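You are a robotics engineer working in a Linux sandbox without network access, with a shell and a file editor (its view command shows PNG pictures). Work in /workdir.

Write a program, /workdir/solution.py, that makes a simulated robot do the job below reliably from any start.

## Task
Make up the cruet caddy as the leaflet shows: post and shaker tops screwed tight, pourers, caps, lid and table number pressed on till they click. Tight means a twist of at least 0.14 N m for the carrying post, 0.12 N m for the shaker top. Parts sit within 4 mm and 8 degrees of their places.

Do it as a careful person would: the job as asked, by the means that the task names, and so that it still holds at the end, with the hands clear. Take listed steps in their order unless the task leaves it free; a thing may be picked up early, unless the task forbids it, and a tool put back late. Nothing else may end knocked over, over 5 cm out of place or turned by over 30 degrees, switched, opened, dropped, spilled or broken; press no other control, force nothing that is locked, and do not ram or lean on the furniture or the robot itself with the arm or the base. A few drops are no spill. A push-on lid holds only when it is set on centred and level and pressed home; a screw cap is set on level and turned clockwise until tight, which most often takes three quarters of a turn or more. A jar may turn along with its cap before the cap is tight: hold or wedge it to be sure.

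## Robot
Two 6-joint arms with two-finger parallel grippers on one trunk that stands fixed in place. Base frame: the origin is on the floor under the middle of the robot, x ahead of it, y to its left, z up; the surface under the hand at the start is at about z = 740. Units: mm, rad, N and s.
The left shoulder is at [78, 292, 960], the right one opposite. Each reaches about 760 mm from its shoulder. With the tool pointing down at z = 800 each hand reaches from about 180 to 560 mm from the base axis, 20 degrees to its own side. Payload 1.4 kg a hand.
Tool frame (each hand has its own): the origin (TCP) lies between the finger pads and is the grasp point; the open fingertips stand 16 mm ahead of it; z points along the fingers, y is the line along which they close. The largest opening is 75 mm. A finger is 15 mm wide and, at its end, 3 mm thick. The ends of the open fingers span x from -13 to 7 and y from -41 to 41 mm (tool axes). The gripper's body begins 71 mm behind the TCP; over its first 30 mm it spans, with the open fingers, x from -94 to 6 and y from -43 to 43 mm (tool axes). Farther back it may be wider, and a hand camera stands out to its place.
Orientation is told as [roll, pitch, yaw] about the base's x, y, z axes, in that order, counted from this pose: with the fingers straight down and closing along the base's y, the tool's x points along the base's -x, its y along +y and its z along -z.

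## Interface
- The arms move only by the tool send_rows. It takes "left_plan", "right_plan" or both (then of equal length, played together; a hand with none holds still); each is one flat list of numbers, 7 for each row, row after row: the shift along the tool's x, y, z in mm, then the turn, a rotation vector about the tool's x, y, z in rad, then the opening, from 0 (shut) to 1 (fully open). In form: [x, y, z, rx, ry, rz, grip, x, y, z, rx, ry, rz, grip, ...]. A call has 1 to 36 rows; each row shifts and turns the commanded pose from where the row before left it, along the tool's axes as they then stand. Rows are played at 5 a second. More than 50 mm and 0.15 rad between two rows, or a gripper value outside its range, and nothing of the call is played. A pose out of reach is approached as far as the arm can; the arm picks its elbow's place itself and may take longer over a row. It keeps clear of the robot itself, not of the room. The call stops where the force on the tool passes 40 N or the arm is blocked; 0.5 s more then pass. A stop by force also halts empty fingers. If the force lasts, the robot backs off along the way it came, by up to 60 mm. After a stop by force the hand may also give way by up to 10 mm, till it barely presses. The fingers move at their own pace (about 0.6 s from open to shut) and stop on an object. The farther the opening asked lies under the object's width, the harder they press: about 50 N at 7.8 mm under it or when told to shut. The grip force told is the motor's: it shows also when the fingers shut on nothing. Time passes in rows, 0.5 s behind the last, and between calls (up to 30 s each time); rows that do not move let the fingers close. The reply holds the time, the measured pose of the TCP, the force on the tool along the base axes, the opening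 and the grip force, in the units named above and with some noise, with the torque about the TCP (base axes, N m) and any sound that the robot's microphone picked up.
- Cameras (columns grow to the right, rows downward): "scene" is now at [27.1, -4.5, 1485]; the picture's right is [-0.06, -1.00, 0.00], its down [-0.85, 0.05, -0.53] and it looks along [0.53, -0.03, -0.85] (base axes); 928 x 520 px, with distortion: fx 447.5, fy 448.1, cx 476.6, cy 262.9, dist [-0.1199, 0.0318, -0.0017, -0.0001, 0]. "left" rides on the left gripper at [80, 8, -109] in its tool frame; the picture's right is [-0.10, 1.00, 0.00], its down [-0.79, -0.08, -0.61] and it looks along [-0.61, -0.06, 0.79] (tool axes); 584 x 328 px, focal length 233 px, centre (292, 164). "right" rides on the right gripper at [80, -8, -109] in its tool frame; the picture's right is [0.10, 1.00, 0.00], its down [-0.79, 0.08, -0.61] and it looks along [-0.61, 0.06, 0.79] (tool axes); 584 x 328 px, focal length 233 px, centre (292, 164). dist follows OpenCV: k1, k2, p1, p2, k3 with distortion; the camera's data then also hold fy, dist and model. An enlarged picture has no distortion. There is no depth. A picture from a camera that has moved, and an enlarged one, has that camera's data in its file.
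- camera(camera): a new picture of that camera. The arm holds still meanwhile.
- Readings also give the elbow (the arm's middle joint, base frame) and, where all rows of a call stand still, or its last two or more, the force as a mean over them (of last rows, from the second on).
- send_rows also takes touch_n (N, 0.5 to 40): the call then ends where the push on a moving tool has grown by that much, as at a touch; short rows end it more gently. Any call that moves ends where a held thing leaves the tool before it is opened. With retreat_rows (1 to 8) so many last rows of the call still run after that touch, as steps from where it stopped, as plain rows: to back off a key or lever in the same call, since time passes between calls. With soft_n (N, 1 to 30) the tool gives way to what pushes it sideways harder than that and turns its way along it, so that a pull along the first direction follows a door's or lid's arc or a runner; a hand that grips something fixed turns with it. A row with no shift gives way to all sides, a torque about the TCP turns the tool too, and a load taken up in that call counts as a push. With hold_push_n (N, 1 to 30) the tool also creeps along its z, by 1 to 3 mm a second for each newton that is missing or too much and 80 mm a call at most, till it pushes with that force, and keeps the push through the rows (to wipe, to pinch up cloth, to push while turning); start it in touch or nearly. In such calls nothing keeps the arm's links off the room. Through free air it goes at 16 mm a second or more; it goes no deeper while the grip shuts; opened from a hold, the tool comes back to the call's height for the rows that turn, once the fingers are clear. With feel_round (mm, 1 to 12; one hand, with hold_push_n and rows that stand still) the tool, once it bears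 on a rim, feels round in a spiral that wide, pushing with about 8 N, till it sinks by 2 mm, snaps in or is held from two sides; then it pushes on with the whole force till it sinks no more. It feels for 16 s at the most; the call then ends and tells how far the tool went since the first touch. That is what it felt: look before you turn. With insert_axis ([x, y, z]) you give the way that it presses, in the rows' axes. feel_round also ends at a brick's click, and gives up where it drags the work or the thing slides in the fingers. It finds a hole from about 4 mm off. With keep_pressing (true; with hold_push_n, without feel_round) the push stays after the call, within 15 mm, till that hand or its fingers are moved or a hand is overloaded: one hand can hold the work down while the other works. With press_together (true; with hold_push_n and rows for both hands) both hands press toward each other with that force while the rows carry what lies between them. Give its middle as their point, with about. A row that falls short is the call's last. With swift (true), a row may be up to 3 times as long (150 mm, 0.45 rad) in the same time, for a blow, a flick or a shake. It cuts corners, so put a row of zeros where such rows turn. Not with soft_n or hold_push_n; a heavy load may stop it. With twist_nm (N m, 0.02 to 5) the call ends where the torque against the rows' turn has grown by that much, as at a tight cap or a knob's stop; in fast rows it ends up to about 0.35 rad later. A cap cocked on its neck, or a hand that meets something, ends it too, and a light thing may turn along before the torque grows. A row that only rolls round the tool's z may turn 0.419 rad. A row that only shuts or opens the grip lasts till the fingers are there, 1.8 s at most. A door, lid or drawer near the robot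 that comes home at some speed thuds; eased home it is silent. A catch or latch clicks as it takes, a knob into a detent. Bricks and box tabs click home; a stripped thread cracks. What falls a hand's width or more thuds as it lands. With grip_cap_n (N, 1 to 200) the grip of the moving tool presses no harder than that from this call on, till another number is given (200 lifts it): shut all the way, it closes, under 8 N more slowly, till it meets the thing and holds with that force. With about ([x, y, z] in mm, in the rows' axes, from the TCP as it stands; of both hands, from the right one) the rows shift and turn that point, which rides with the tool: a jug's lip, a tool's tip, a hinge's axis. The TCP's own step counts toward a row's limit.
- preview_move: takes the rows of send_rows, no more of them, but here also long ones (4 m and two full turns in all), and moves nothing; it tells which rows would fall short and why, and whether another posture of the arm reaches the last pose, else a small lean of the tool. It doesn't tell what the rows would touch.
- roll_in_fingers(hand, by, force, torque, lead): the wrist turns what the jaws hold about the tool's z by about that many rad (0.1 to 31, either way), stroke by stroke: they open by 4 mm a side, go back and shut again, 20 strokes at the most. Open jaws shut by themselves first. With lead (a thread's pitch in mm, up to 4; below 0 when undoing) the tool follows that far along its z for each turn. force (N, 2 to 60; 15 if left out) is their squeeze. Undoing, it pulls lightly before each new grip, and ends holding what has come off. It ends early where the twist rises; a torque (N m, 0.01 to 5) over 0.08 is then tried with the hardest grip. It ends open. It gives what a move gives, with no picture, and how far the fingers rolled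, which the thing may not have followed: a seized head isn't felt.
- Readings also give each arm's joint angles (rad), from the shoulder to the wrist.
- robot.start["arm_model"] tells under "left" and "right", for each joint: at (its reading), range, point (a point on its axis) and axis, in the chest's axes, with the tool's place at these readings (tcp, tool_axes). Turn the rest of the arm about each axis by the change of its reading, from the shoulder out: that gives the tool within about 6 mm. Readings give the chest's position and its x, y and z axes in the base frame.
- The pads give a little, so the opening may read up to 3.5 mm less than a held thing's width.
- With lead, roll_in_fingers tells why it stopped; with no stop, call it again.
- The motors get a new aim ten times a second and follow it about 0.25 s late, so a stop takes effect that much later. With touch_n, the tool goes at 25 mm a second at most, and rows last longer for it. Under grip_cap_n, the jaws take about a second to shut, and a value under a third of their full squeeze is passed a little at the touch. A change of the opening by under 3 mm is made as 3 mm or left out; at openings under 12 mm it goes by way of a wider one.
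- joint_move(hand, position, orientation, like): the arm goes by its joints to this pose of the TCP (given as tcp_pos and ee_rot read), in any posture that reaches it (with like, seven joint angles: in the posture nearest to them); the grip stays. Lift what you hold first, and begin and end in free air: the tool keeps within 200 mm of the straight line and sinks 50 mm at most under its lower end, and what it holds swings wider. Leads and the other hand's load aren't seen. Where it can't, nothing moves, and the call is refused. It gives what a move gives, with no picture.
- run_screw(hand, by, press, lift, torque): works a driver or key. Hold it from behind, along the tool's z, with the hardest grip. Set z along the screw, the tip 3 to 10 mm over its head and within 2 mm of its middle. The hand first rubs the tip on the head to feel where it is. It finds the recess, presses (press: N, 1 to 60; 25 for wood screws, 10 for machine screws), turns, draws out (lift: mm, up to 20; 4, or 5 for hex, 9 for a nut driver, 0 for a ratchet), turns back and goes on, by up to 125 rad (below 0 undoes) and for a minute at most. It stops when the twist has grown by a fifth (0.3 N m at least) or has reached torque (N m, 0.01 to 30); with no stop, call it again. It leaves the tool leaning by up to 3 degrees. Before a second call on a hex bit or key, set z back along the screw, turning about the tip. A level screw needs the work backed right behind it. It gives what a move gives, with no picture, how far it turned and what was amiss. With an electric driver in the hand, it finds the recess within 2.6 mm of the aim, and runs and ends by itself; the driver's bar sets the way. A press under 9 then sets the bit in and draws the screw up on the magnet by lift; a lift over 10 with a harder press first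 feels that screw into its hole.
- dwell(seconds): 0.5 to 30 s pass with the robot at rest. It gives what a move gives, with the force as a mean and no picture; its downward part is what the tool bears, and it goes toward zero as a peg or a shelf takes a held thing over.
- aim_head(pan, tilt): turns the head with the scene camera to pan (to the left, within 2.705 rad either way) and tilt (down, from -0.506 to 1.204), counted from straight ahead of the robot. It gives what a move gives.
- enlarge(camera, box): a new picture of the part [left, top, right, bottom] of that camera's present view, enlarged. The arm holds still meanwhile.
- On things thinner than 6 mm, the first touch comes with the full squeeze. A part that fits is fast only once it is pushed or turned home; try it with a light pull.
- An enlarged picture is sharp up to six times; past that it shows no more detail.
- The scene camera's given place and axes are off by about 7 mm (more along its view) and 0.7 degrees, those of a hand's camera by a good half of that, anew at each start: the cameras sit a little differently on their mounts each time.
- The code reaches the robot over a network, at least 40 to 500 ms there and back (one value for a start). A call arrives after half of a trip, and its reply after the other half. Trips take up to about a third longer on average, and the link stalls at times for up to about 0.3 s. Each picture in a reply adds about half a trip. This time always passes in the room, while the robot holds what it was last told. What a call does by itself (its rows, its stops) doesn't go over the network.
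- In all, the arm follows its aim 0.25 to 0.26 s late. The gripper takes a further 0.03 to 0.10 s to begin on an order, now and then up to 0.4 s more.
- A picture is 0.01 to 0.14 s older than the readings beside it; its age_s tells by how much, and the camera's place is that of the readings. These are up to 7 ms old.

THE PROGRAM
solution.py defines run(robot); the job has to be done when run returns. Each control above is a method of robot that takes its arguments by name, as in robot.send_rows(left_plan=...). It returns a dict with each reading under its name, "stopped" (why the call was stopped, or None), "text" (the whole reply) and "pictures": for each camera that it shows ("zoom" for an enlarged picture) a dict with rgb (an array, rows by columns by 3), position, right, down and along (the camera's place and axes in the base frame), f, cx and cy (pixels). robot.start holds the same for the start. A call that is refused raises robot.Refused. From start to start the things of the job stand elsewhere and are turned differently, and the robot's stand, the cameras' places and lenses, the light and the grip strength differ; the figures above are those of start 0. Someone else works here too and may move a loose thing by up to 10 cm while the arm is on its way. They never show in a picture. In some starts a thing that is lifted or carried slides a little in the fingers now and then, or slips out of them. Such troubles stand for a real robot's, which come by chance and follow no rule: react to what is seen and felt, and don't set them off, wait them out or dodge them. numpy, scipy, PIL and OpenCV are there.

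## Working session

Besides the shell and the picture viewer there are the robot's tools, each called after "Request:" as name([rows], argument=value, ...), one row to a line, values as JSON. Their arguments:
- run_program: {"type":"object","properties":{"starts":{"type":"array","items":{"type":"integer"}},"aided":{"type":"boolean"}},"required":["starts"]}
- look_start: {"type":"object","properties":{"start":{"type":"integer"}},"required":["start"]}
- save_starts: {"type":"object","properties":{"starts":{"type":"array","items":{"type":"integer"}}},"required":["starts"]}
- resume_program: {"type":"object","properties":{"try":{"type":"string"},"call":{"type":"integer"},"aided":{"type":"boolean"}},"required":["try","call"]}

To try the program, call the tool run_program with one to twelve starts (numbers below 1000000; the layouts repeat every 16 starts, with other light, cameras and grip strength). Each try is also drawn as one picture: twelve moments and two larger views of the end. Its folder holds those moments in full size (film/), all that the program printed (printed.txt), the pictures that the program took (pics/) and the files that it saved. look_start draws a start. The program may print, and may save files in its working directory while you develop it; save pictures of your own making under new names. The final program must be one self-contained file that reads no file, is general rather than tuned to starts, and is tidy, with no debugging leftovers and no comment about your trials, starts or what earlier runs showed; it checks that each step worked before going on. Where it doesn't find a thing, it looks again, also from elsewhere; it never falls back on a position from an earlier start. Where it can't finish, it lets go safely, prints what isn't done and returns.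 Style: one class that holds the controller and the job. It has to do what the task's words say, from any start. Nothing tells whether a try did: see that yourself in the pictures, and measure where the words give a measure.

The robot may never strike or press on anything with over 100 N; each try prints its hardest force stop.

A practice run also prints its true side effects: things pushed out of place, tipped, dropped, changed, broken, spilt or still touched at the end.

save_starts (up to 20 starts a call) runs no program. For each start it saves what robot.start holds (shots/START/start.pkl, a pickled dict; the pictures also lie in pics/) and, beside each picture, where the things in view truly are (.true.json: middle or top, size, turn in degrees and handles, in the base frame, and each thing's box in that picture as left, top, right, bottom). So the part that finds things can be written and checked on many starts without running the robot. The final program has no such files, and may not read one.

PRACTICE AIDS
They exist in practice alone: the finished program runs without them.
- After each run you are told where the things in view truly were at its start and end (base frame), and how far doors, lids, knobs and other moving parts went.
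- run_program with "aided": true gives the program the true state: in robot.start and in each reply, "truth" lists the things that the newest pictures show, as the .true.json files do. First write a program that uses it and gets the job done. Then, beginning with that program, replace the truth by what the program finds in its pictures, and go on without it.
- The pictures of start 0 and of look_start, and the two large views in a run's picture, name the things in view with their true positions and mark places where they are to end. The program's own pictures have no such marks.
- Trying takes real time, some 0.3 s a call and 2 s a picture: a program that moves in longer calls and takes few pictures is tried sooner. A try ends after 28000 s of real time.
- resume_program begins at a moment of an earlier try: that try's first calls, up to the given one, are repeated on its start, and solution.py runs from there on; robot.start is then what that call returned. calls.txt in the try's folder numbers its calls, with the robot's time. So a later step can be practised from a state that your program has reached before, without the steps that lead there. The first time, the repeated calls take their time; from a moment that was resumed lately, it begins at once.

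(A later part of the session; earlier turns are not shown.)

```bash
cd /workdir && cat src/c_vision.py src/d_arm.py src/e_grasp.py
```

```text
# ---------------------------------------------------------------------------------------------
# Seeing: the outline of a known shape is laid over a picture and moved till it meets the edges.
# ---------------------------------------------------------------------------------------------
def camera_pose(picture):
    pose = shift(picture["position"])
    pose[:3, :3] = Rotation.from_matrix(np.transpose([picture[axis] for axis in ("right", "down", "along")])).as_matrix()
    return pose


def plain_view(camera, picture):
    """A picture's lens and its place as given; the pose is the place as far as it is known."""
    rgb = picture["rgb"].astype(np.float32)
    return Record(camera=camera, rgb=rgb, size=np.array(rgb.shape[1::-1]), f=picture["f"], levels={},
                  centre=np.array([picture["cx"], picture["cy"]]), bulge=np.array(picture.get("dist", (0, 0)))[:2],
                  given=camera_pose(picture), pose=camera_pose(picture),
                  faint=2.0 + 0.6 * np.median(np.abs(rgb[2:] - rgb[:-2]).mean(-1)))


def box_round(view, points, most):
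    """The part of a camera's whole view that shows the points, enlarged so many times at most."""
    flat = np.clip((project(view, points)[0] - view.centre) / view.f, -1.5, 1.5)
    squares = np.sum(flat ** 2, -1, keepdims=True)
    pixels = flat * (1 + view.bulge[0] * squares + view.bulge[1] * squares ** 2) * view.f + view.centre
    pixels = np.clip(pixels, 0, view.size)
    size = view.size * np.clip(np.max((np.ptp(pixels, axis=0) + 8) / view.size), 1 / most, 1)
    low = np.clip((pixels.min(0) + pixels.max(0) - size) / 2, 0, view.size - size)
    return np.r_[low, np.minimum(low + size, view.size)].tolist()


def project(view, points):
    """Pixels and depths of points in a view, whose pose has the axes right, down and along."""
    local = carry(inverse(view.pose), points)
    depth = np.maximum(local[..., 2], 1.0)
    return local[..., :2] / depth[..., None] * view.f + view.centre, depth


def in_frame(view, pixels, border=3):
    return np.all((pixels >= border) & (pixels < view.size - 1 - border), -1)


def on_level(view, pixels, height):
    """Where the rays through these pixels meet a level plane."""
    flat = (np.asarray(pixels, float) - view.centre) / view.f
    rays = np.concatenate([flat, np.ones(flat.shape[:-1] + (1,))], -1) @ view.pose[:3, :3].T
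    length = (height - view.pose[2, 3]) / np.minimum(rays[..., 2:], -1e-3)
    return view.pose[:3, 3] + rays * length


def outline(shape, eye, pitch):
    """Points on a shape's creases and limbs as seen from eye, and their directions."""
    points, tangents = [], []
    for x, y, z, radius in shape.rings:
        angle = np.linspace(0, 2 * np.pi, max(8, int(2 * np.pi * radius / pitch)), endpoint=False)
        radial = np.stack([np.cos(angle), np.sin(angle), 0 * angle], -1)
        points.append([x, y, z] + radius * radial)
        tangents.append(np.cross(Z, radial))
    lines = list(shape.lines)
    for r0, z0, r1, z1 in shape.cones[shape.cones[:, 3] > shape.cones[:, 1]]:
        cosine = (r0 + (r1 - r0) / (z1 - z0) * (eye[2] - z0)) / max(np.hypot(*eye[:2]), 1e-6)
        if abs(cosine) < 1:
            for angle in heading(eye) + np.arccos(cosine) * np.array([-1, 1]):
                radial = np.array([np.cos(angle), np.sin(angle), 0])
                lines.append((r0 * radial + z0 * Z, r1 * radial + z1 * Z))
    for start, end in lines:
        count = max(1, int(np.linalg.norm(end - start) / pitch))
        points.append(start + np.outer((np.arange(count) + 0.5) / count, end - start))
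        tangents.append(np.tile(unit(end - start), (count, 1)))
    return np.concatenate(points), np.concatenate(tangents)


def hidden_by(thing, points, eye, grow=0.0):
    """Which points the thing, made larger by grow, hides from the eye."""
    if hasattr(thing, "balls"):
        ways, offsets = unit(eye - points), thing.balls[:, :3] - points[:, None]
        along = np.clip(np.einsum("pbi,pi->pb", offsets, ways), 0, np.linalg.norm(eye - points, axis=1)[:, None])
        return np.any(np.linalg.norm(offsets - along[..., None] * ways[:, None], axis=-1) < thing.balls[:, 3] + grow, 1)
    to_local = inverse(thing.pose)
    start = carry(to_local, points)
    way = unit(carry(to_local, eye) - start)
    hidden = np.zeros(len(points), bool)
    along = np.sum((thing.shape.middle - start) * way, -1)
    miss = np.linalg.norm(start + way * np.maximum(along, 0)[:, None] - thing.shape.middle, axis=-1)
    near = miss < thing.shape.radius + grow
    if not near.any():
        return hidden
    start, way, hit = start[near], way[near], np.zeros(near.sum(), bool)
    with np.errstate(divide="ignore", invalid="ignore"):
        for planes in thing.shape.hulls:
            rate = way @ planes[:, :3].T
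            depth = -(start @ planes[:, :3].T + planes[:, 3] + 0.3 - grow) / rate
            enter = np.where(rate < 0, depth, 0).max(-1)
            leave = np.where(rate >= 0, depth, 1e9).min(-1)
            hit |= leave > np.maximum(enter, 0)
        if len(thing.shape.cones):
            r0, z0, r1, z1 = thing.shape.cones.T
            (x, y, z), (dx, dy, dz) = start.T[..., None], way.T[..., None]
            slope = (r1 - r0) / np.where(z1 == z0, 1, z1 - z0)
            radius = r0 + slope * (z - z0) + np.sign(z1 - z0) * (grow - 0.2)
            a = dx ** 2 + dy ** 2 - (slope * dz) ** 2
            b = x * dx + y * dy - radius * slope * dz
            root = np.sqrt(b ** 2 - a * (x ** 2 + y ** 2 - radius ** 2))
            for t in ((-b - root) / a, (-b + root) / a):
                hit |= ((t > 0.7) & ((z + t * dz - z0) * (z + t * dz - z1) < 0)).any(-1)
            t = (z0 - z) / dz
            radius = np.hypot(x + t * dx, y + t * dy)
            hit |= ((z1 == z0) & (t > 0.7) & ((radius - r0) * (radius - r1) < 0)).any(-1)
    hidden[near] = hit
    return hidden


def in_sight(view, points, blockers):
    pixels, depth = project(view, points)
    seen = in_frame(view, pixels) & (depth > 20)
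    for thing in blockers:
        if seen.any():
            seen[seen] = ~hidden_by(thing, points[seen], view.pose[:3, 3], 1.5)
    return seen


def contour(view, thing, blockers=(), spacing=4.0):
    """The visible outline of a thing: points in its own frame, their pixels and pixel normals."""
    eye = view.pose[:3, 3]
    distance = np.linalg.norm(carry(thing.pose, thing.shape.middle) - eye)
    pitch = max(spacing * distance / view.f, thing.shape.radius / 40)
    local, tangents = outline(thing.shape, carry(inverse(thing.pose), eye), pitch)
    points = carry(thing.pose, local)
    seen = in_sight(view, points, [other for other in blockers if other.name != thing.name])
    seen[seen] = ~hidden_by(thing, points[seen], eye)
    pixels = project(view, points[seen])[0]
    along = unit(project(view, carry(thing.pose, (local + 0.1 * tangents)[seen]))[0] - pixels)
    return local[seen], pixels, along[:, ::-1] * [1, -1]


def edges_across(view, pixels, normals, reach):
    """Offsets and strengths (0 to 1) of the clearest edges along each normal."""
    offsets = np.arange(-reach - 3, reach + 3.1, 0.5)
    profile = 0
    for side in (-2.4, -1.2, 0, 1.2, 2.4):
        line = pixels + side * normals[:, ::-1] * [1, -1]
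        grid = (line[:, None] + offsets[:, None] * normals[:, None] - 0.5).astype(np.float32)
        profile = profile + cv2.remap(view.rgb, grid, None, cv2.INTER_LINEAR, borderMode=cv2.BORDER_REPLICATE) / 5
    slope = np.linalg.norm(2 * gaussian_filter1d(profile, 1.6, axis=1, order=1), axis=-1)[:, 5:-5]
    left, middle, right = slope[:, :-2], slope[:, 1:-1], slope[:, 2:]
    peaks = np.where((middle > left) & (middle >= right), middle, 0)
    place = offsets[6:-6] + 0.25 * (right - left) / np.maximum(2 * middle - left - right, 1e-6)
    best = np.argsort(-peaks, axis=1)[:, :5]
    strength = np.take_along_axis(peaks, best, 1) ** 2
    return np.take_along_axis(place, best, 1), strength / (strength + view.faint ** 2)


def pixel_slopes(view, thing, points, directions):
    """How far the points' pixels move along the directions, for each part of a step of the thing."""
    pixels, depth = project(view, points)
    sideways = np.sum(directions * (pixels - view.centre), -1, keepdims=True) / view.f
    across = np.hstack([directions, -sideways]) @ view.pose[:3, :3].T * (view.f / depth)[:, None]
    return np.hstack([across, np.cross(points - thing.pose[:3, 3], across)])


def fit(view, thing, blockers, guess, reach):
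    """Moves a thing from a guessed pose, within its spread, till its outline meets the edges.

    The copy that comes back tells how much of the outline was in sight (seen) and found (support),
    how unlikely the move is (surprise), and the picture's information and pull at that pose.
    """
    moved = changed(thing, pose=guess, support=0.0, surprise=0.0)
    for span in (reach, max(reach / 2, 3), 3):
        local, pixels, normals = contour(view, moved, blockers)
        moved.seen = len(local)
        if moved.seen < 8:
            return changed(moved, support=0.0)
        offsets, strengths = edges_across(view, pixels, normals, np.ceil(span))
        targets = offsets + np.sum(pixels * normals, -1)[:, None]
        for width in np.geomspace(span * 0.7, max(span * 0.25, 0.9), 4):
            points = carry(moved.pose, local)
            pixels, depth = project(view, points)
            misses = targets - np.sum(pixels * normals, -1)[:, None]
            votes = strengths * np.exp(-0.5 * (misses / width) ** 2)
            total = votes.sum(-1)
            miss = np.sum(votes * misses, -1) / (total + 1e-9)
            weight = total / (total + 0.3) / (width ** 2 + (0.4 * view.f / depth) ** 2)
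            slopes = pixel_slopes(view, moved, points, normals)
            moved.information = slopes.T @ (slopes * weight[:, None])
            wish = slopes.T @ (weight * miss) + moved.information @ step_between(thing.pose, moved.pose)
            moved.pull = np.linalg.solve(np.eye(6) + moved.information @ thing.spread, wish)
            moved.pose = nudged(thing.pose, thing.spread @ moved.pull)
    slack = np.hypot(1.0, 0.2 * view.f / depth)[:, None]
    moved.support = float((strengths * np.exp(-0.5 * (misses / slack) ** 2)).max(-1).mean())
    moved.surprise = float(moved.pull @ thing.spread @ moved.pull)
    return moved


def shape_doubt(view, thing):
    """How far off a fit may be because the shape is not exact: mostly along the line of sight."""
    middle = shift(carry(thing.pose, thing.shape.middle))
    ray, radius = middle[:3, 3] - view.pose[:3, 3], thing.shape.radius
    doubt = spread(0.15, 0.15 / radius / DEG)
    doubt[:3, :3] += np.outer(ray, ray) * (0.15 / radius) ** 2
    return lever(middle, thing.pose) @ doubt @ lever(middle, thing.pose).T


def shrunk(view, factor):
    """The view at a smaller size, with maps of how clear an edge is for eight directions of its normal."""
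    if factor not in view.levels:
        small = cv2.resize(view.rgb, None, fx=1 / factor, fy=1 / factor, interpolation=cv2.INTER_AREA)
        smooth = cv2.GaussianBlur(small, (0, 0), 0.9)
        gx, gy = cv2.Sobel(smooth, -1, 1, 0) / 8, cv2.Sobel(smooth, -1, 0, 1) / 8
        xx, xy, yy = (cv2.GaussianBlur(part.sum(-1), (0, 0), 0.8) for part in (gx * gx, gx * gy, gy * gy))
        maps = [np.maximum(((xx - yy) * np.cos(angle) + 2 * xy * np.sin(angle)) / (xx + yy + view.faint ** 2), 0)
                for angle in np.arange(8) * np.pi / 4]
        view.levels[factor] = changed(
            view, rgb=small, f=view.f / factor, centre=view.centre / factor, size=np.array(small.shape[1::-1]),
            edges=[cv2.GaussianBlur((aligned ** 2).astype(np.float32), (0, 0), 0.8) for aligned in maps])
    return view.levels[factor]


def mean_over(maps, layers, pixels, reach):
    """Mean of the maps' values at the pixels, for each shift of them up to reach."""
    total = np.zeros((2 * reach + 1, 2 * reach + 1), np.float32)
    height, width = maps[0].shape
    for layer, (u, v) in zip(layers, pixels.astype(int)):
        top, left = max(v - reach, 0), max(u - reach, 0)
        part = maps[layer][top:min(v + reach + 1, height), left:min(u + reach + 1, width)]
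        row, column = top - v + reach, left - u + reach
        total[row:row + part.shape[0], column:column + part.shape[1]] += part
    return total / max(len(pixels), 1)


def guesses(view, thing, blockers):
    """Likely poses of a thing within its spread, and how many pixels off they may still be."""
    local, pixels, normals = contour(view, thing, blockers)
    if len(local) < 8:
        return [], 0
    points = carry(thing.pose, local)
    slopes = pixel_slopes(view, thing, points, normals)
    if np.mean(np.sum(slopes @ thing.spread * slopes, -1)) < 1.5 ** 2:
        return [thing.pose], 5
    sliding = pixel_slopes(view, thing, np.tile(points.mean(0), (2, 1)), np.eye(2))
    firmness = np.linalg.inv(sliding @ thing.spread @ sliding.T + 0.01 * np.eye(2))
    gain = thing.spread @ sliding.T @ firmness
    sizes, ways = np.linalg.eigh(thing.spread - gain @ sliding @ thing.spread)
    ways = ways * np.sqrt(np.maximum(sizes, 0))
    _, sizes, mixes = np.linalg.svd(slopes @ ways / np.sqrt(len(local)), full_matrices=False)
    factor = int(np.clip(min(max(sizes[0] / 3, view.f / project(view, points[0])[1] / 1.5), pixels.std(0).max() / 9), 1, 4))
    small = shrunk(view, factor)
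    reach = int(min(3.5 / np.sqrt(np.linalg.eigvalsh(firmness)[0]) / factor + 2, 150))
    shifts = factor * np.stack(np.meshgrid(*[np.arange(-reach, reach + 1)] * 2), -1)
    counts = np.minimum(np.round(1.1 * sizes[:3] / factor), (6, 2, 1)).astype(int)
    found = []
    for amounts in product(*[np.linspace(-2.5, 2.5, 2 * count + 1) if count else [0] for count in counts]):
        if np.dot(amounts, amounts) < 9:
            pose = nudged(thing.pose, ways @ mixes[:3].T @ amounts)
            _, pixels, normals = contour(small, changed(thing, pose=pose), blockers, 3.0)
            score = mean_over(small.edges, np.round(heading(normals) * 8 / np.pi).astype(int) % 8, pixels, reach)
            score -= 0.006 * (np.sum(shifts @ firmness * shifts, -1) + np.dot(amounts, amounts))
            peaks = np.where(score == maximum_filter(score, 7), score, -1).ravel()
            found += [(peaks[i], nudged(pose, gain @ shifts.reshape(-1, 2)[i])) for i in np.argsort(-peaks)[:3]]
    found.sort(key=lambda candidate: -candidate[0])
    return [pose for score, pose in found[:4] if score > 0.7 * found[0][0]], 3 + 3 * factor


def find(view, thing, blockers):
    """The best fit of a thing in a view, or None where it is out of sight."""
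    poses, reach = guesses(view, thing, blockers)
    fits = [fit(view, thing, blockers, pose, reach) for pose in poses]
    return max(fits, key=lambda found: found.support - 0.004 * found.surprise, default=None)


# ---------------------------------------------------------------------------------------------
# The arms: joint angles, how the true hand strays from its readings, and what it would touch.
< truncated 42 characters >-----------------------------------------------------
SIDES = {"left": 1, "right": -1}
OTHER = {"left": "right", "right": "left"}
LOWEST = np.array([-2.58, -1.3, 0.45, -1.53, 0.04, -2.05])
HIGHEST = np.array([2.58, 2.05, 3.05, 1.53, 3.10, 2.05])
KNUCKLE = np.array([-44, 0, -166.3])
HAND_CORNERS = np.array([(x, y, -76, 47) for x in (-81, -7) for y in (-33, 33)]
                        + [(0, -35, 8, 34), (0, 35, 8, 34), (85, 0, -122, 41), (*KNUCKLE, 59)])
FINGERTIP = 16.0
FULLY_OPEN = 75.0
COMPLIANCE = 1e-3 / np.array([88, 250, 250, 10.6, 10.5, 10])
FRICTION = np.array([0.07, 0.19, 0.21, 0.35, 0.26, 0.35]) * DEG
ROW_WEIGHTS = np.array([1, 1, 1, 150, 150, 150.0])


def arm_base(side):
    return np.array([60.0, 300.0 * side, 960.0])


def read_tool(reply, hand):
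    pose = shift(reply[hand + "_tcp_pos"])
    pose[:3, :3] = Rotation.from_euler("xyz", reply[hand + "_ee_rot"]).as_matrix()
    return pose @ DOWN


def posture(side, tool):
    """Joint angles, axes and pivots for tool poses."""
    tool_x, tool_z = tool[..., :3, 0], tool[..., :3, 2]
    knuckle = carry(tool, KNUCKLE)
    radial = unit((knuckle - arm_base(side)) * [1, 1, 0])
    across = np.cross(Z, radial)
    swing = np.arcsin(np.clip(np.sum(tool_z * across, -1), -1, 1))
    pitch = np.arctan2(np.sum(tool_z * radial, -1), -tool_z[..., 2])[..., None]
    hinge = np.cos(pitch) * radial + np.sin(pitch) * Z
    roll = np.arctan2(np.sum(np.cross(hinge, tool_x) * tool_z, -1), -np.sum(hinge * tool_x, -1))
    wrist = knuckle - 74 * (np.sin(pitch) * radial - np.cos(pitch) * Z)
    shoulder = arm_base(side) + 20 * radial
    out, up = np.sum((wrist - shoulder) * radial, -1), wrist[..., 2] - shoulder[..., 2]
    upper, fore = 264.0, np.hypot(245, 60)
    bend = np.arccos(np.clip((out ** 2 + up ** 2 - upper ** 2 - fore ** 2) / (2 * upper * fore), -1, 1))
    lean = np.arctan2(out, up) - np.arctan2(fore * np.sin(bend), upper + fore * np.cos(bend))
    bend = bend + np.arctan2(60, 245)
    elbow = shoulder + upper * (np.sin(lean)[..., None] * radial + np.cos(lean)[..., None] * Z)
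    angles = np.stack([-heading(radial), lean, bend, np.pi - pitch[..., 0] - lean - bend, np.pi / 2 + swing, roll], -1)
    return Record(angles=angles, axes=np.stack([Z + 0 * across, across, across, across, hinge, tool_z], -2),
                  pivots=np.stack([shoulder - 20 * radial, shoulder, elbow, wrist, knuckle, knuckle], -2))


def bent(side, tools, changes):
    """The tool poses after turns about the joints' axes."""
    arm = posture(side, tools)
    for joint in reversed(range(6)):
        pivots = arm.pivots[..., joint, :]
        tools = shift(pivots) @ turn(arm.axes[..., joint, :], changes[..., joint]) @ shift(-pivots) @ tools
    return tools


def leads_for_push(side, tools, point):
    """How far each soft joint must aim ahead for a point of the tool to push straight down with 1 N."""
    arm = posture(side, tools)
    return -COMPLIANCE * np.cross(arm.axes, carry(tools, point)[..., None, :] - arm.pivots)[..., 2]


def signed_distance(offsets):
    """Distance to a box or a cylinder, from how far a point lies beyond each pair of its faces."""
    return np.linalg.norm(np.maximum(offsets, 0), axis=-1) + np.minimum(offsets.max(-1), 0)


def leeway(side, readings):
    """How far the joints are from their limits, or the hand from the robot's body at 100 mm a rad."""
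    angles = posture(side, readings).angles
    x, y, z = np.moveaxis(carry(readings, HAND_CORNERS[:, :3]), -1, 0)
    trunk = signed_distance(np.stack([x - 150, np.abs(y) - 430, z - 870], -1))
    base = signed_distance(np.stack([np.hypot(x - 60, y - 300 * side) - 60, z - 1040], -1))
    gap = (np.minimum(trunk, base) - HAND_CORNERS[:, 3]).min(-1)
    return np.minimum(np.minimum(angles - LOWEST, HIGHEST - angles).min(-1), gap / 100)


STRAY_SIZES = np.r_[[2.5 * DEG] * 6, [12] * 3, [0.9 * DEG] * 3, [1.5] * 3, [0.4 * DEG] * 3, [0.8 * DEG] * 3]


def stray_slopes(side, tool):
    """The tool's step for each of an arm's errors: joint zeros, the base's pose, the tool's, and sag."""
    arm = posture(side, tool)
    tip = tool[..., None, :3, 3]
    joints = np.concatenate([np.cross(arm.axes, tip - arm.pivots), arm.axes], -1)
    own, outer = np.swapaxes(tool[..., :3, :3], -1, -2), np.broadcast_to(np.eye(3), tool.shape[:-2] + (3, 3))
    base_turns = np.concatenate([np.cross(outer, tip - arm_base(side)), outer], -1)
    load = np.cross(arm.axes, tip - 100 * own[..., 2:, :] - 44 * own[..., :1, :] - arm.pivots)[..., 2:] / 200
    rows = [joints, np.concatenate([outer, 0 * outer], -1), base_turns, np.concatenate([own, 0 * own], -1),
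            np.concatenate([0 * own, own], -1), (joints * load)[..., 2:5, :]]
    return np.swapaxes(np.concatenate(rows, -2), -1, -2)


def finger_section(z):
    """A finger's far edge, inner face and outer face at z, in the tool's frame with the jaws shut."""
    return (np.interp(z, (-57, -50, -35, 16), (-94, -82, -54, -5.5)), np.interp(z, (-55, 10), (3.5, 0)),
            np.interp(z, (-52, -12, 16), (25.5, 7.9, 3.2)))


def finger_balls():
    balls = []
    for z in (14.7, 11.5, 8, 3, -3, -10, -18, -27, -37, -48, -58):
        far, inner, outer = finger_section(z)
        radius = (outer - inner) / 2
        count = int(np.ceil((6.5 - far) / max(2 * radius, 5)))
        balls += [(x, inner + radius, z, radius) for x in np.linspace(far + radius, 6.5 - radius, count)]
    return np.array(balls)


FINGER_EDGES = [((5.55, 3.28, 14.5), (5.7, 7.75, -11.24)), ((5.7, 7.75, -11.24), (5.97, 14.45, -28)),
                ((5, 0, 15.87), (-5.34, 0, 15.87)), ((-5.34, 0, 15.87), (-19.8, 0.07, 0)),
                ((5.6, 0.2, 15.7), (5.8, 2.4, 15.7))]
FINGER_BALLS = finger_balls()
BODY_BALLS = np.array(
    [(x, y, -76, 14) for x in np.linspace(-81, -7, 4) for y in np.linspace(-33, 33, 4)]
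    + [(-44, 0, z, 32) for z in (-105, -135, -165)] + [(-79, 0, -102, 19)]
    + [(x, 0, -124, 8) for x in range(-5, 70, 14)] + [(85, y, -122, 19) for y in (-8, 8)], float)


def hand_balls(opening):
    fingers = FINGER_BALLS + [0, opening / 2, 0, 0]
    return np.concatenate([fingers, fingers * [1, -1, 1, 1], BODY_BALLS])


def hand_shape(opening):
    """The fingers and the palm, as they stand in the way of a view."""
    hulls = [[(x, way * (opening / 2 + y), z) for z in levels for far, *faces in [finger_section(z)]
              for x in (far + 0.3, 5.4) for y in faces] for way in (-1, 1) for levels in ((16, -12), (-12, -52, -70))]
    lines = [[(x, way * (opening / 2 + y), z) for x, y, z in line] for way in (-1, 1) for line in FINGER_EDGES]
    return changed(make_shape(hulls=hulls, lines=lines), middle=np.zeros(3))


def shape_balls(shape):
    """Balls that fill a shape."""
    balls = []
    for low, high in shape.boxes:
        radius = max((high - low).min() / 2, 3)
        steps = [np.linspace(a + min(radius, (b - a) / 2), b - min(radius, (b - a) / 2), int((b - a) / 18) + 1)
                 for a, b in zip(low, high)]
        balls += [(*point, radius) for point in np.stack(np.meshgrid(*steps), -1).reshape(-1, 3)]
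    for r0, z0, r1, z1 in shape.cones[shape.cones[:, 3] > shape.cones[:, 1] + 3]:
        radius = max(r0, r1)
        inset = min(radius, (z1 - z0) / 2)
        balls += [(0, 0, z, radius) for z in np.linspace(z0 + inset, z1 - inset, int((z1 - z0) / 12) + 1)]
    return np.array(balls)


def distance_to(shape, points):
    """Distance from points, given in the shape's frame, to the shape."""
    offsets = [np.abs(points - (low + high) / 2) - (high - low) / 2 for low, high in shape.boxes]
    radial = np.hypot(points[:, 0], points[:, 1])
    for r0, z0, r1, z1 in shape.cones[shape.cones[:, 3] > shape.cones[:, 1]]:
        offsets.append(np.stack([radial - max(r0, r1), np.abs(points[:, 2] - (z0 + z1) / 2) - (z1 - z0) / 2], -1))
    return np.min([signed_distance(offset) for offset in offsets], 0)


def gap_to(things, centres, radii, enough=40.0):
    """For each set of balls, its gap to the nearest of the things, up to enough."""
    gaps = np.full(centres.shape[:-1], enough)
    radii = np.broadcast_to(radii, gaps.shape)
    low, high = centres.min(-2) - radii.max() - enough, centres.max(-2) + radii.max() + enough
    for thing in things:
        rim = carry(thing.pose, box_corners(thing.shape.rim.min(0), thing.shape.rim.max(0)))
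        sets = np.flatnonzero(np.all((rim.max(0) > low) & (rim.min(0) < high), -1))
        outside = np.maximum(rim.min(0) - centres[sets], centres[sets] - rim.max(0)).max(-1)
        rows, columns = np.nonzero(outside < radii[sets] + enough)
        near = sets[rows], columns
        if len(rows):
            local = carry(inverse(thing.pose), centres[near])
            gaps[near] = np.minimum(gaps[near], distance_to(thing.shape, local) - radii[near])
    return gaps.min(-1)


def arm_balls(side, tools, opening):
    """Centres and radii of balls that fill the hand, the wrist and the forearm at each tool pose."""
    balls, arm = hand_balls(opening), posture(side, tools)
    elbow, wrist, knuckle = arm.pivots[:, 2], arm.pivots[:, 3], arm.pivots[:, 4]
    links = [knuckle + 45 * arm.axes[:, 4], knuckle - 30 * arm.axes[:, 4]]
    links += [wrist + (elbow - wrist) * share for share in (0, 0.25, 0.5, 0.75, 1)]
    return (np.concatenate([carry(tools, balls[:, :3]), np.stack(links, 1)], 1),
            np.r_[balls[:, 3], 48, 35, 50, 55, 60, 60, 60])


def limb_balls(side, tool):
    """Balls that cover an arm from the shoulder to the palm."""
    centres, radii = arm_balls(side, tool[None], 0.0)
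    shoulder, elbow = posture(side, tool).pivots[1:3]
    upper = np.c_[np.linspace(shoulder, elbow, 6), np.full(6, 55)]
    return np.concatenate([np.c_[centres[0], radii + 2][2 * len(FINGER_BALLS):], upper])


def clearance(side, tools, opening, things):
    """The gap from an arm to the things and the table; the fingertips may come close to the table."""
    centres, radii = arm_balls(side, tools, opening)
    above_table = centres[..., 2] - radii - TABLE + np.where(radii < 4, 10, 0)
    return np.minimum(gap_to(things, centres, radii), above_table.min(-1))


def way_length(start, end):
    step = step_between(start, end)
    return np.linalg.norm(step[..., :3], axis=-1) + 150 * np.linalg.norm(step[..., 3:], axis=-1)


def straight(start, end):
    shares = np.linspace(0, 1, int(way_length(start, end) / 8) + 2)
    return nudged(start, np.outer(shares, step_between(start, end)))


def swing(side, start, end):
    """Tool poses from start to end that swing round the arm's base and turn the wrist's joints evenly."""
    ends = np.array([start, end])
    knuckles = carry(ends, KNUCKLE) - arm_base(side)
    wrists = Rotation.from_matrix((turn(Z, -heading(knuckles)) @ ends @ DOWN)[:, :3, :3]).as_euler("YXZ")
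    first, last = np.c_[heading(knuckles), np.hypot(*knuckles.T[:2]), knuckles[:, 2], wrists]
    count = int(np.abs(last - first) @ (500, 1, 1, 200, 200, 100) / 14) + 2
    azimuth, radius, height, pitch, sway, roll = np.linspace(first, last, count).T
    return (shift(arm_base(side)) @ turn(Z, azimuth) @ shift(np.c_[radius, 0 * radius, height])
            @ turn(Y, pitch) @ turn(X, sway) @ turn(Z, roll) @ DOWN @ shift(-KNUCKLE))


def levelled(poses):
    """The poses, each turned the shortest way till its z points up."""
    axes = poses[..., :3, 2]
    return nudged(poses, np.concatenate([0 * axes, unit(np.cross(axes, Z)) * angle_between(axes, Z)[..., None]], -1))


def paced(side, poses, pace):
    """Poses one row apart along a way, at pace mm a row, with a gentle start and end."""
    steps = step_between(poses[:-1], poses[1:])
    joints = np.abs(np.diff(posture(side, poses).angles, axis=0)).max(-1)
    times = np.r_[0, np.cumsum(1e-6 + np.max([np.linalg.norm(steps[:, :3], axis=1) / pace, joints / 0.15,
                                              np.linalg.norm(steps[:, 3:], axis=1) / min(0.14, pace / 120)], 0))]
    count = int(np.ceil(times[-1])) + 3 * int(times[-1] > 1.5)
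    speeds = np.minimum(np.minimum(np.arange(1, count + 1), np.arange(count, 0, -1)), 2.5)
    moments = np.cumsum(speeds) / speeds.sum() * times[-1]
    index = np.clip(np.searchsorted(times, moments) - 1, 0, len(steps) - 1)
    return nudged(poses[index], steps[index] * ((moments - times[index]) / np.diff(times)[index])[:, None])


# ---------------------------------------------------------------------------------------------
# Grasps: tool poses in a part's own frame, each with a cost that says how little it is liked.
# ---------------------------------------------------------------------------------------------
SPINS = turn(Z, np.arange(36) * 10 * DEG)
NO_SPIN = np.eye(4)[None]


def is_turned(thing):
    return len(thing.shape.cones) > 0


def is_upright(thing):
    return thing.pose[2, 2] > 0.8


def leaning_tool(tilt):
    """The tool pointing down, then leant so that it points along x and its camera sinks."""
    return turn(Y, -tilt) @ DOWN


def standing_grasps(kind):
    _, depth, heights = GRIPS[kind]
    grasps, costs = [], []
    for rank, height in enumerate(heights):
        for tilt in (0, 10, 20, 30, 40, 48, 60, 75, -15, -30):
            grasps.append(shift(height * Z) @ leaning_tool(tilt * DEG) @ shift((depth - FINGERTIP) * Z))
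            costs.append((tilt / 35) ** 2 + 0.5 * rank)
    return np.array(grasps), np.array(costs)


def flat_grasps(kind):
    _, depth, heights = GRIPS[kind]
    grasps, costs = [], []
    for rank, height in enumerate(heights):
        for tilt in (0, 15, 30, 45, 60, 75, 88, -15, -30, -45, -60):
            for along in (0, -15, -30, 15, 30):
                if along * tilt <= 0 and (rank == 0 or abs(along) == 30 or tilt == 0):
                    grip = shift([along, 0, height]) @ leaning_tool(tilt * DEG) @ shift((depth - FINGERTIP) * Z)
                    grasps += [grip, turn(Z, np.pi) @ grip]
                    costs += [(tilt / 45) ** 2 + (along / 25) ** 2 + 0.5 * rank] * 2
    return np.array(grasps), np.array(costs)


def lying_grasps(thing, skews):
    """Grasps from above, with the fingertips just off the table and skewed to the part's axis."""
    middle = carry(thing.pose, GRIPS[thing.kind][2][0] * Z)
    rise = middle[2] - TABLE - (1.5 if thing.kind == "cap" else 3.5)
    grasps, costs = [], []
    for tilt in np.array([0, 10, 20, 30, 40, 46, 51, -10, -20, -28, -34]) * DEG:
        down = np.array([np.sin(tilt), 0, np.cos(tilt)])
        corner = np.array([6.25 * np.clip(tilt / 0.5, -1, 1), 0, FINGERTIP])
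        pinch = corner - (rise - (6.25 * abs(down[0]) - corner[0] * down[0])) * down
        for skew in skews:
            facing = turn(Z, heading(thing.pose[:3, 2]) + skew)
            grasps.append(inverse(thing.pose) @ shift(middle) @ facing @ leaning_tool(tilt) @ shift(-pinch))
            endwise = 0.3 if thing.kind == "cap" else 4.0
            costs.append((tilt / 0.7) ** 2 + 2 * np.sin(2 * skew) ** 2 + endwise * np.sin(skew) ** 2)
    return np.array(grasps), np.array(costs)
```

```bash
cd /workdir && cat src/f_belief.py src/g_motion.py
```

```text
KINDS = {name: name.split()[0] for name in (
    "block", "stand", "holder", "leaflet", "post", "number", "menu", "napkins", "oil", "vinegar", "pourer 1",
    "pourer 2", "cap 1", "cap 2", "salt", "pepper", "pot", "lid", "top 1", "top 2")}
LOCAL_STRAY = spread(1.0, 0.25)


class Setback(Exception):
    """A step did not work; the text says how."""


class CruetCaddy:
    """The controller and the job.

    One Kalman filter holds the errors of the scene camera, of both arms with their cameras, and of
    every thing's pose. Each outline that is found in a picture corrects all of them together.
    """

    def __init__(self, robot):
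        self.robot, self.things, self.sounds = robot, {}, []
        self.random = np.random.default_rng(0)
        sizes = {"scene": 6, **dict.fromkeys(KINDS, 6)}
        for hand in SIDES:
            sizes.update({hand: len(STRAY_SIZES), hand + " local": 6, hand + " mount": 6})
        ends = np.cumsum(list(sizes.values()))
        self.slots = {name: slice(end - size, end) for (name, size), end in zip(sizes.items(), ends)}
        self.doubt = np.zeros((ends[-1], ends[-1]))
        self.scene_error = np.zeros(6)
        self.loosen("scene", spread(6, 0.6))
        self.cameras = {camera: plain_view(camera, picture) for camera, picture in robot.start["pictures"].items()}
        self.arms = {}
        for hand, side in SIDES.items():
            reading = read_tool(robot.start, hand)
            mount = inverse(reading) @ self.cameras[hand].given
            self.arms[hand] = Record(
                side=side, reading=reading, aim=reading, stray=np.zeros(len(STRAY_SIZES)), local=np.zeros(6), held=None,
                given_mount=mount, mount=mount, width=robot.start[hand + "_width"], opening=robot.start[hand + "_width"])
            self.loosen(hand, np.diag(STRAY_SIZES ** 2))
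            self.loosen(hand + " local", LOCAL_STRAY)
            self.loosen(hand + " mount", spread(3.6, 0.35))

    # ---- The filter ---------------------------------------------------------------------------

    def own(self, name):
        """Picks one body's errors out of all."""
        return np.eye(len(self.doubt))[self.slots[name]]

    def loosen(self, name, noise):
        self.doubt[self.slots[name], self.slots[name]] += noise

    def redefine(self, name, slopes, noise):
        """A body's errors are from now on these slopes of all errors, and some noise of their own."""
        self.doubt[self.slots[name]] = slopes @ self.doubt
        self.doubt[:, self.slots[name]] = self.doubt @ slopes.T
        self.loosen(name, noise)

    def stray(self, hand, readings):
        arm = self.arms[hand]
        return stray_slopes(arm.side, readings) @ arm.stray + arm.local

    def tool(self, hand):
        """Where the tool truly is."""
        return nudged(self.arms[hand].reading, self.stray(hand, self.arms[hand].reading))

    def reading_for(self, hand, tools, rounds=3):
        readings = tools
        for _ in range(rounds):
            readings = nudged(tools, -self.stray(hand, readings))
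        return readings

    def tool_slopes(self, hand):
        arm = self.arms[hand]
        return stray_slopes(arm.side, arm.reading) @ self.own(hand) + self.own(hand + " local")

    def thing_slopes(self, thing):
        if thing.hand is None:
            return self.own(thing.name)
        tool = self.tool(thing.hand)
        slopes = lever(tool, thing.pose) @ self.tool_slopes(thing.hand)
        return slopes + in_axes(tool) @ self.own(thing.name) if thing.name in KINDS else slopes

    def thing_pose(self, thing):
        thing = self.things.get(thing.name, thing)
        return thing.pose if thing.hand is None else self.tool(thing.hand) @ thing.in_hand

    def view_pose(self, view):
        if view.camera == "scene":
            return nudged(view.given, self.scene_error)
        return self.tool(view.camera) @ self.arms[view.camera].mount

    def view_slopes(self, view):
        if view.camera == "scene":
            return self.own("scene")
        tool = self.tool(view.camera)
        return (lever(tool, view.pose) @ self.tool_slopes(view.camera)
                + in_axes(tool) @ self.own(view.camera + " mount"))

    def correct(self, change):
        self.scene_error += change[self.slots["scene"]]
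        for hand, arm in self.arms.items():
            arm.stray += change[self.slots[hand]]
            arm.local += change[self.slots[hand + " local"]]
            arm.mount = nudged(arm.mount, change[self.slots[hand + " mount"]])
        for name, thing in self.things.items():
            if thing.hand is None:
                thing.pose = nudged(thing.pose, change[self.slots[name]])
            else:
                thing.in_hand = nudged(thing.in_hand, change[self.slots[name]])
                thing.pose = self.thing_pose(thing)

    def stack_on(self, base):
        """A thing and all that rests on it."""
        return [base] + [thing for other in self.things.values() if getattr(other, "support", None) == base.name
                         for thing in self.stack_on(other)]

    def jostle(self, base, noise):
        """A thing may have moved by this noise, with all that rests on it."""
        slopes = sum(self.own(thing.name).T @ lever(base.pose, thing.pose) for thing in self.stack_on(base))
        self.doubt += slopes @ noise @ slopes.T

    def put(self, name, pose, noise, slopes=None):
        """Notes a thing at rest, as sure as the noise and what the slopes tie it to."""
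        self.things[name] = Record(name=name, kind=KINDS[name], shape=SHAPES[KINDS[name]], pose=pose, hand=None)
        self.redefine(name, 0 * self.own(name) if slopes is None else slopes, noise)

    def fingers(self, hand):
        return Record(name=hand + " fingers", kind="fingers", shape=hand_shape(self.arms[hand].width),
                      pose=self.tool(hand), hand=hand, in_hand=np.eye(4))

    # ---- Looking ------------------------------------------------------------------------------

    def note_reading(self, hand, reading):
        arm = self.arms[hand]
        kept = np.exp(-max(way_length(arm.reading, reading) - 0.5, 0) / 300)
        arm.reading, arm.local = reading, arm.local * kept
        if kept < 1:
            self.redefine(hand + " local", kept * self.own(hand + " local"), (1 - kept ** 2) * LOCAL_STRAY)
        if arm.held:
            arm.held.pose = self.thing_pose(arm.held)

    def call(self, control, **arguments):
        """Calls the robot and notes its readings."""
        reply = getattr(self.robot, control)(**arguments)
        for hand, arm in self.arms.items():
            if hand + "_tcp_pos" in reply:
                self.note_reading(hand, read_tool(reply, hand))
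                arm.width = reply[hand + "_width"]
        self.sounds += str(reply.get("heard", "")).replace(",", " ").split()
        return reply

    def whole_view(self, camera):
        """What a camera would take in now."""
        return changed(self.cameras[camera], pose=self.view_pose(self.cameras[camera]))

    def picture(self, camera, points=None, most=6.0):
        """A new view of a camera, enlarged round the points if any are given."""
        if points is None:
            picture = self.call("camera", camera=camera)["pictures"][camera]
        else:
            box = box_round(self.whole_view(camera), points, most)
            picture = self.call("enlarge", camera=camera, box=box)["pictures"]["zoom"]
        view = plain_view(camera, picture)
        if camera in SIDES:
            self.note_reading(camera, view.given @ inverse(self.arms[camera].given_mount))
        view.pose = self.view_pose(view)
        return view

    def blockers(self, view):
        """All that may stand in the way of a view."""
        limbs = [Record(name=hand + " arm", balls=limb_balls(SIDES[hand], self.tool(hand)))
                 for hand in SIDES if hand != view.camera]
        return [*self.things.values(), *(self.fingers(hand) for hand in SIDES), *limbs]

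    def sight(self, view, thing, noise=0.0):
        """Fits a thing in a view, within what the filter allows and the noise; nothing is noted yet."""
        view.pose = self.view_pose(view)
        thing = changed(thing, pose=self.thing_pose(thing))
        slopes = self.thing_slopes(thing) - lever(view.pose, thing.pose) @ self.view_slopes(view)
        floor = shape_doubt(view, thing)
        view.levels = {factor: changed(level, pose=view.pose) for factor, level in view.levels.items()}
        return find(view, changed(thing, slopes=slopes, spread=slopes @ self.doubt @ slopes.T + floor + noise,
                                  floor=floor), self.blockers(view))

    def accept(self, view, found):
        """Corrects the filter by a fit."""
        seen, applied = inverse(view.pose) @ found.pose, np.zeros(len(self.doubt))
        cross = self.doubt @ found.slopes.T
        damping = np.linalg.inv(np.eye(6) + found.information @ (found.slopes @ cross + found.floor))
        for _ in range(3):
            miss = step_between(self.thing_pose(found), self.view_pose(view) @ seen) + found.slopes @ applied
            change = cross @ damping @ (found.pull + found.information @ miss)
            self.correct(change - applied)
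            applied = change
        self.doubt -= cross @ damping @ found.information @ cross.T
        self.doubt = (self.doubt + self.doubt.T) / 2
        view.pose = self.view_pose(view)

    def observe(self, view, thing, least=0.5):
        found = self.sight(view, thing)
        if found and found.support >= least and found.surprise < 30:
            self.accept(view, found)
            return True
        return False

    # ---- Moving -------------------------------------------------------------------------------

    def play(self, hand, aims, **options):
        """Sends the rows that take the arm's aim through these poses, and returns the last reply."""
        arm = self.arms[hand]
        for part in np.array_split(np.array(aims), (len(aims) + 35) // 36):
            steps = step_between(np.eye(4), inverse(np.array([arm.aim, *part[:-1]])) @ part)
            steps /= np.max([np.linalg.norm(steps[:, :3], axis=1) / 49.9, np.linalg.norm(steps[:, 3:], axis=1) / 0.149,
                             np.ones(len(steps))], 0)[:, None]
            rows = np.c_[steps, np.full(len(part), arm.opening / FULLY_OPEN)]
            reply = self.call("send_rows", **{hand + "_plan": rows.ravel().tolist()}, **options)
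            if reply["stopped"]:
                arm.aim = arm.reading
                break
            for step in steps:
                arm.aim = arm.aim @ nudged(np.eye(4), step)
        return reply

    def follow(self, hand, way, pace, push=0.0, **options):
        """Moves the true tool along a way, aiming ahead by the joints' friction and down by a push in N."""
        arm = self.arms[hand]
        readings = self.reading_for(hand, way)
        readings[0] = arm.reading
        readings = np.array([arm.reading, *paced(arm.side, readings, pace)])
        joints = stray_slopes(arm.side, readings)[..., :6]
        damped = np.linalg.pinv(joints * ROW_WEIGHTS[:, None], rcond=1e-3) * ROW_WEIGHTS
        leads = [damped[0] @ step_between(arm.reading, arm.aim)]
        for slopes, step in zip(damped[1:], step_between(readings[:-1], readings[1:])):
            leads.append(np.clip(leads[-1] + 5 * slopes @ step, -FRICTION, FRICTION))
        aims = bent(arm.side, readings, leads + push * leads_for_push(arm.side, readings, 8 * Z))[1:]
        reply = self.play(hand, aims, **options)
        if len(aims) > 3 and not (push or options or reply["stopped"]):
            miss = step_between(readings[-1], arm.reading)
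            arm.aim = nudged(arm.aim, miss * np.clip(way_length(readings[-1], arm.reading) / 6, 0.3, 1))
        return reply

    def glide(self, hand, target, pace=14.0, **options):
        return self.follow(hand, straight(self.tool(hand), target), pace, **options)

    def settle(self, hand, target, point=np.zeros(3), within=0.6):
        """Corrects the tool's place till a point of its frame is where the target pose wants it."""
        arm = self.arms[hand]
        for _ in range(5):
            step = step_between(self.tool(hand) @ shift(point), target @ shift(point))
            if np.linalg.norm(step[:3] * [1, 1, 0.4]) < within and np.linalg.norm(step[3:]) < DEG:
                return
            step[3:] *= np.linalg.norm(step[3:]) > 0.5 * DEG
            self.play(hand, [nudged(arm.aim @ shift(point), step) @ shift(-point)])

    def lower(self, hand, target, point, steered):
        """Steps down to the target, steering over the first mm, till it bears; tells the height that is left."""
        arm, start = self.arms[hand], self.tool(hand)
        gap = lambda: step_between(self.tool(hand) @ shift(point), target @ shift(point))
        height, sunk, least = -gap()[2], 0.0, np.inf
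        while -gap()[2] > 0.7 and sunk - (height + gap()[2]) < 6:
            step = gap() * 0.7 * (height + gap()[2] < steered)
            step[3:] = 0
            step[2] = -1.5 if height + gap()[2] < steered + 3 else -2.5
            sunk -= step[2]
            reply = self.play(hand, [nudged(arm.aim, step)])
            least = min(least, reply[hand + "_force"][2])
            if reply["stopped"] or reply[hand + "_force"][2] > max(least, 0) + 9:
                break
        return -gap()[2]

    def press(self, hand, point, most):
        """Pushes straight down, ever harder till it clicks, and eases off; tells whether it clicked."""
        arm, heard = self.arms[hand], len(self.sounds)
        rest, leads, force = arm.reading, leads_for_push(arm.side, arm.reading, point), 3.0
        ramp = lambda start, end: bent(arm.side, rest, np.outer(np.linspace(start, end, 2 + int(abs(end - start) / 2)), leads))
        while force < most + 10 and "snap" not in self.sounds[heard:]:
            reply = self.play(hand, ramp(force, force + 4)[1:])
            force += 4
            if reply["stopped"] or reply[hand + "_force"][2] > most or way_length(rest, arm.reading) > 14 + force:
                break
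        self.play(hand, straight(arm.aim, rest)[::-2][::-1] if reply["stopped"] else ramp(force, 0)[1:])
        return "snap" in self.sounds[heard:]

    def set_opening(self, hand, opening, **options):
        arm = self.arms[hand]
        arm.opening = float(np.clip(opening, 0, FULLY_OPEN))
        return self.play(hand, [arm.aim], **options)

    def room(self, hand, tools):
        """The gap from an arm and its load to everything else, at each pose; none beyond the arm's reach."""
        arm = self.arms[hand]
        centres, radii = arm_balls(arm.side, tools, max(arm.width, arm.opening))
        if arm.held:
            balls = shape_balls(arm.held.shape)
            centres = np.concatenate([centres, carry(tools @ arm.held.in_hand, balls[:, :3])], 1)
            radii = np.r_[radii, balls[:, 3]]
        gaps = gap_to([thing for thing in self.things.values() if thing.hand != hand], centres, radii, 50.0)
        other = OTHER[hand]
        near, sizes = arm_balls(SIDES[other], self.tool(other)[None], self.arms[other].width)
        near, sizes = near[0, sizes > 5], sizes[sizes > 5]
        apart = np.linalg.norm(centres[:, radii > 5, None] - near, axis=-1) - radii[radii > 5, None] - sizes
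        gaps = np.min([gaps, (centres[..., 2] - radii).min(-1) - TABLE, apart.min((1, 2)) - 15], 0)
        return np.where(leeway(arm.side, self.reading_for(hand, tools, 2)) > 0, gaps, -np.inf)

    def leg(self, hand, start, end):
        """The way between two poses; a load that is upright at both stays so."""
        arm = self.arms[hand]
        way = swing(arm.side, start, end)
        if arm.held and min((pose @ arm.held.in_hand)[2, 2] for pose in (start, end)) > 0.99:
            way[1:-1] = levelled(way[1:-1] @ arm.held.in_hand) @ inverse(arm.held.in_hand)
        return way

    def find_way(self, hand, goal, margin):
        """The shortest way found that keeps the margin; straight up from its ends it may keep less."""
        start = self.tool(hand)
        lifts = shift(np.outer([0, 30, 60, 100, 140, 190], Z))
        direct = self.leg(hand, start, goal)
        moves = self.random.uniform([-130, -110, 0, 0, 0, -0.6], [70, 110, 260, 0, 0, 0.6], (150, 6))
        vias = nudged(direct[self.random.integers(len(direct), size=len(moves))], moves)
        nodes = np.concatenate([lifts @ start, lifts @ goal, vias[self.room(hand, vias) > margin + 5][:40]])
        lengths = way_length(nodes[:, None], nodes[None]) + 40
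        gaps = self.room(hand, nodes)
        ways, last = {}, len(lifts)
        for i in np.flatnonzero(gaps < margin):
            column = np.arange(len(nodes)) // last == i // last
            lengths[i, ~column] = lengths[~column, i] = np.inf
        for _ in range(400):
            before = dijkstra(np.where(lengths < np.inf, lengths, 0), indices=0, return_predecessors=True)[1]
            if before[last] < 0:
                return None
            chain = [last]
            while chain[0] != 0:
                chain.insert(0, before[chain[0]])
            for i, j in zip(chain, chain[1:]):
                if (i, j) not in ways:
                    upward = i // last == j // last < 2
                    ways[i, j] = straight(nodes[i], nodes[j]) if upward else self.leg(hand, nodes[i], nodes[j])
                    need = min(margin, gaps[i // last * last] - 1) if upward else margin
                    if not self.room(hand, ways[i, j][1:]).min() > need:
                        lengths[i, j] = lengths[j, i] = np.inf
                        break
            else:
                return np.concatenate([start[None]] + [ways[pair][1:] for pair in zip(chain, chain[1:])])
        return None

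    def travel(self, hand, goal):
        for margin in (30, 20, 12, 6):
            way = self.find_way(hand, goal, margin)
            if way is not None:
                if self.follow(hand, way, 26.0 if self.arms[hand].held else 40.0)["stopped"]:
                    raise Setback(f"the {hand} arm was stopped on its way")
                return
        raise Setback(f"no free way for the {hand} arm")

    def park(self, hand):
        home = shift([200, 520 * SIDES[hand], 980]) @ DOWN
        if way_length(self.tool(hand), home) > 60:
            self.travel(hand, home)
```

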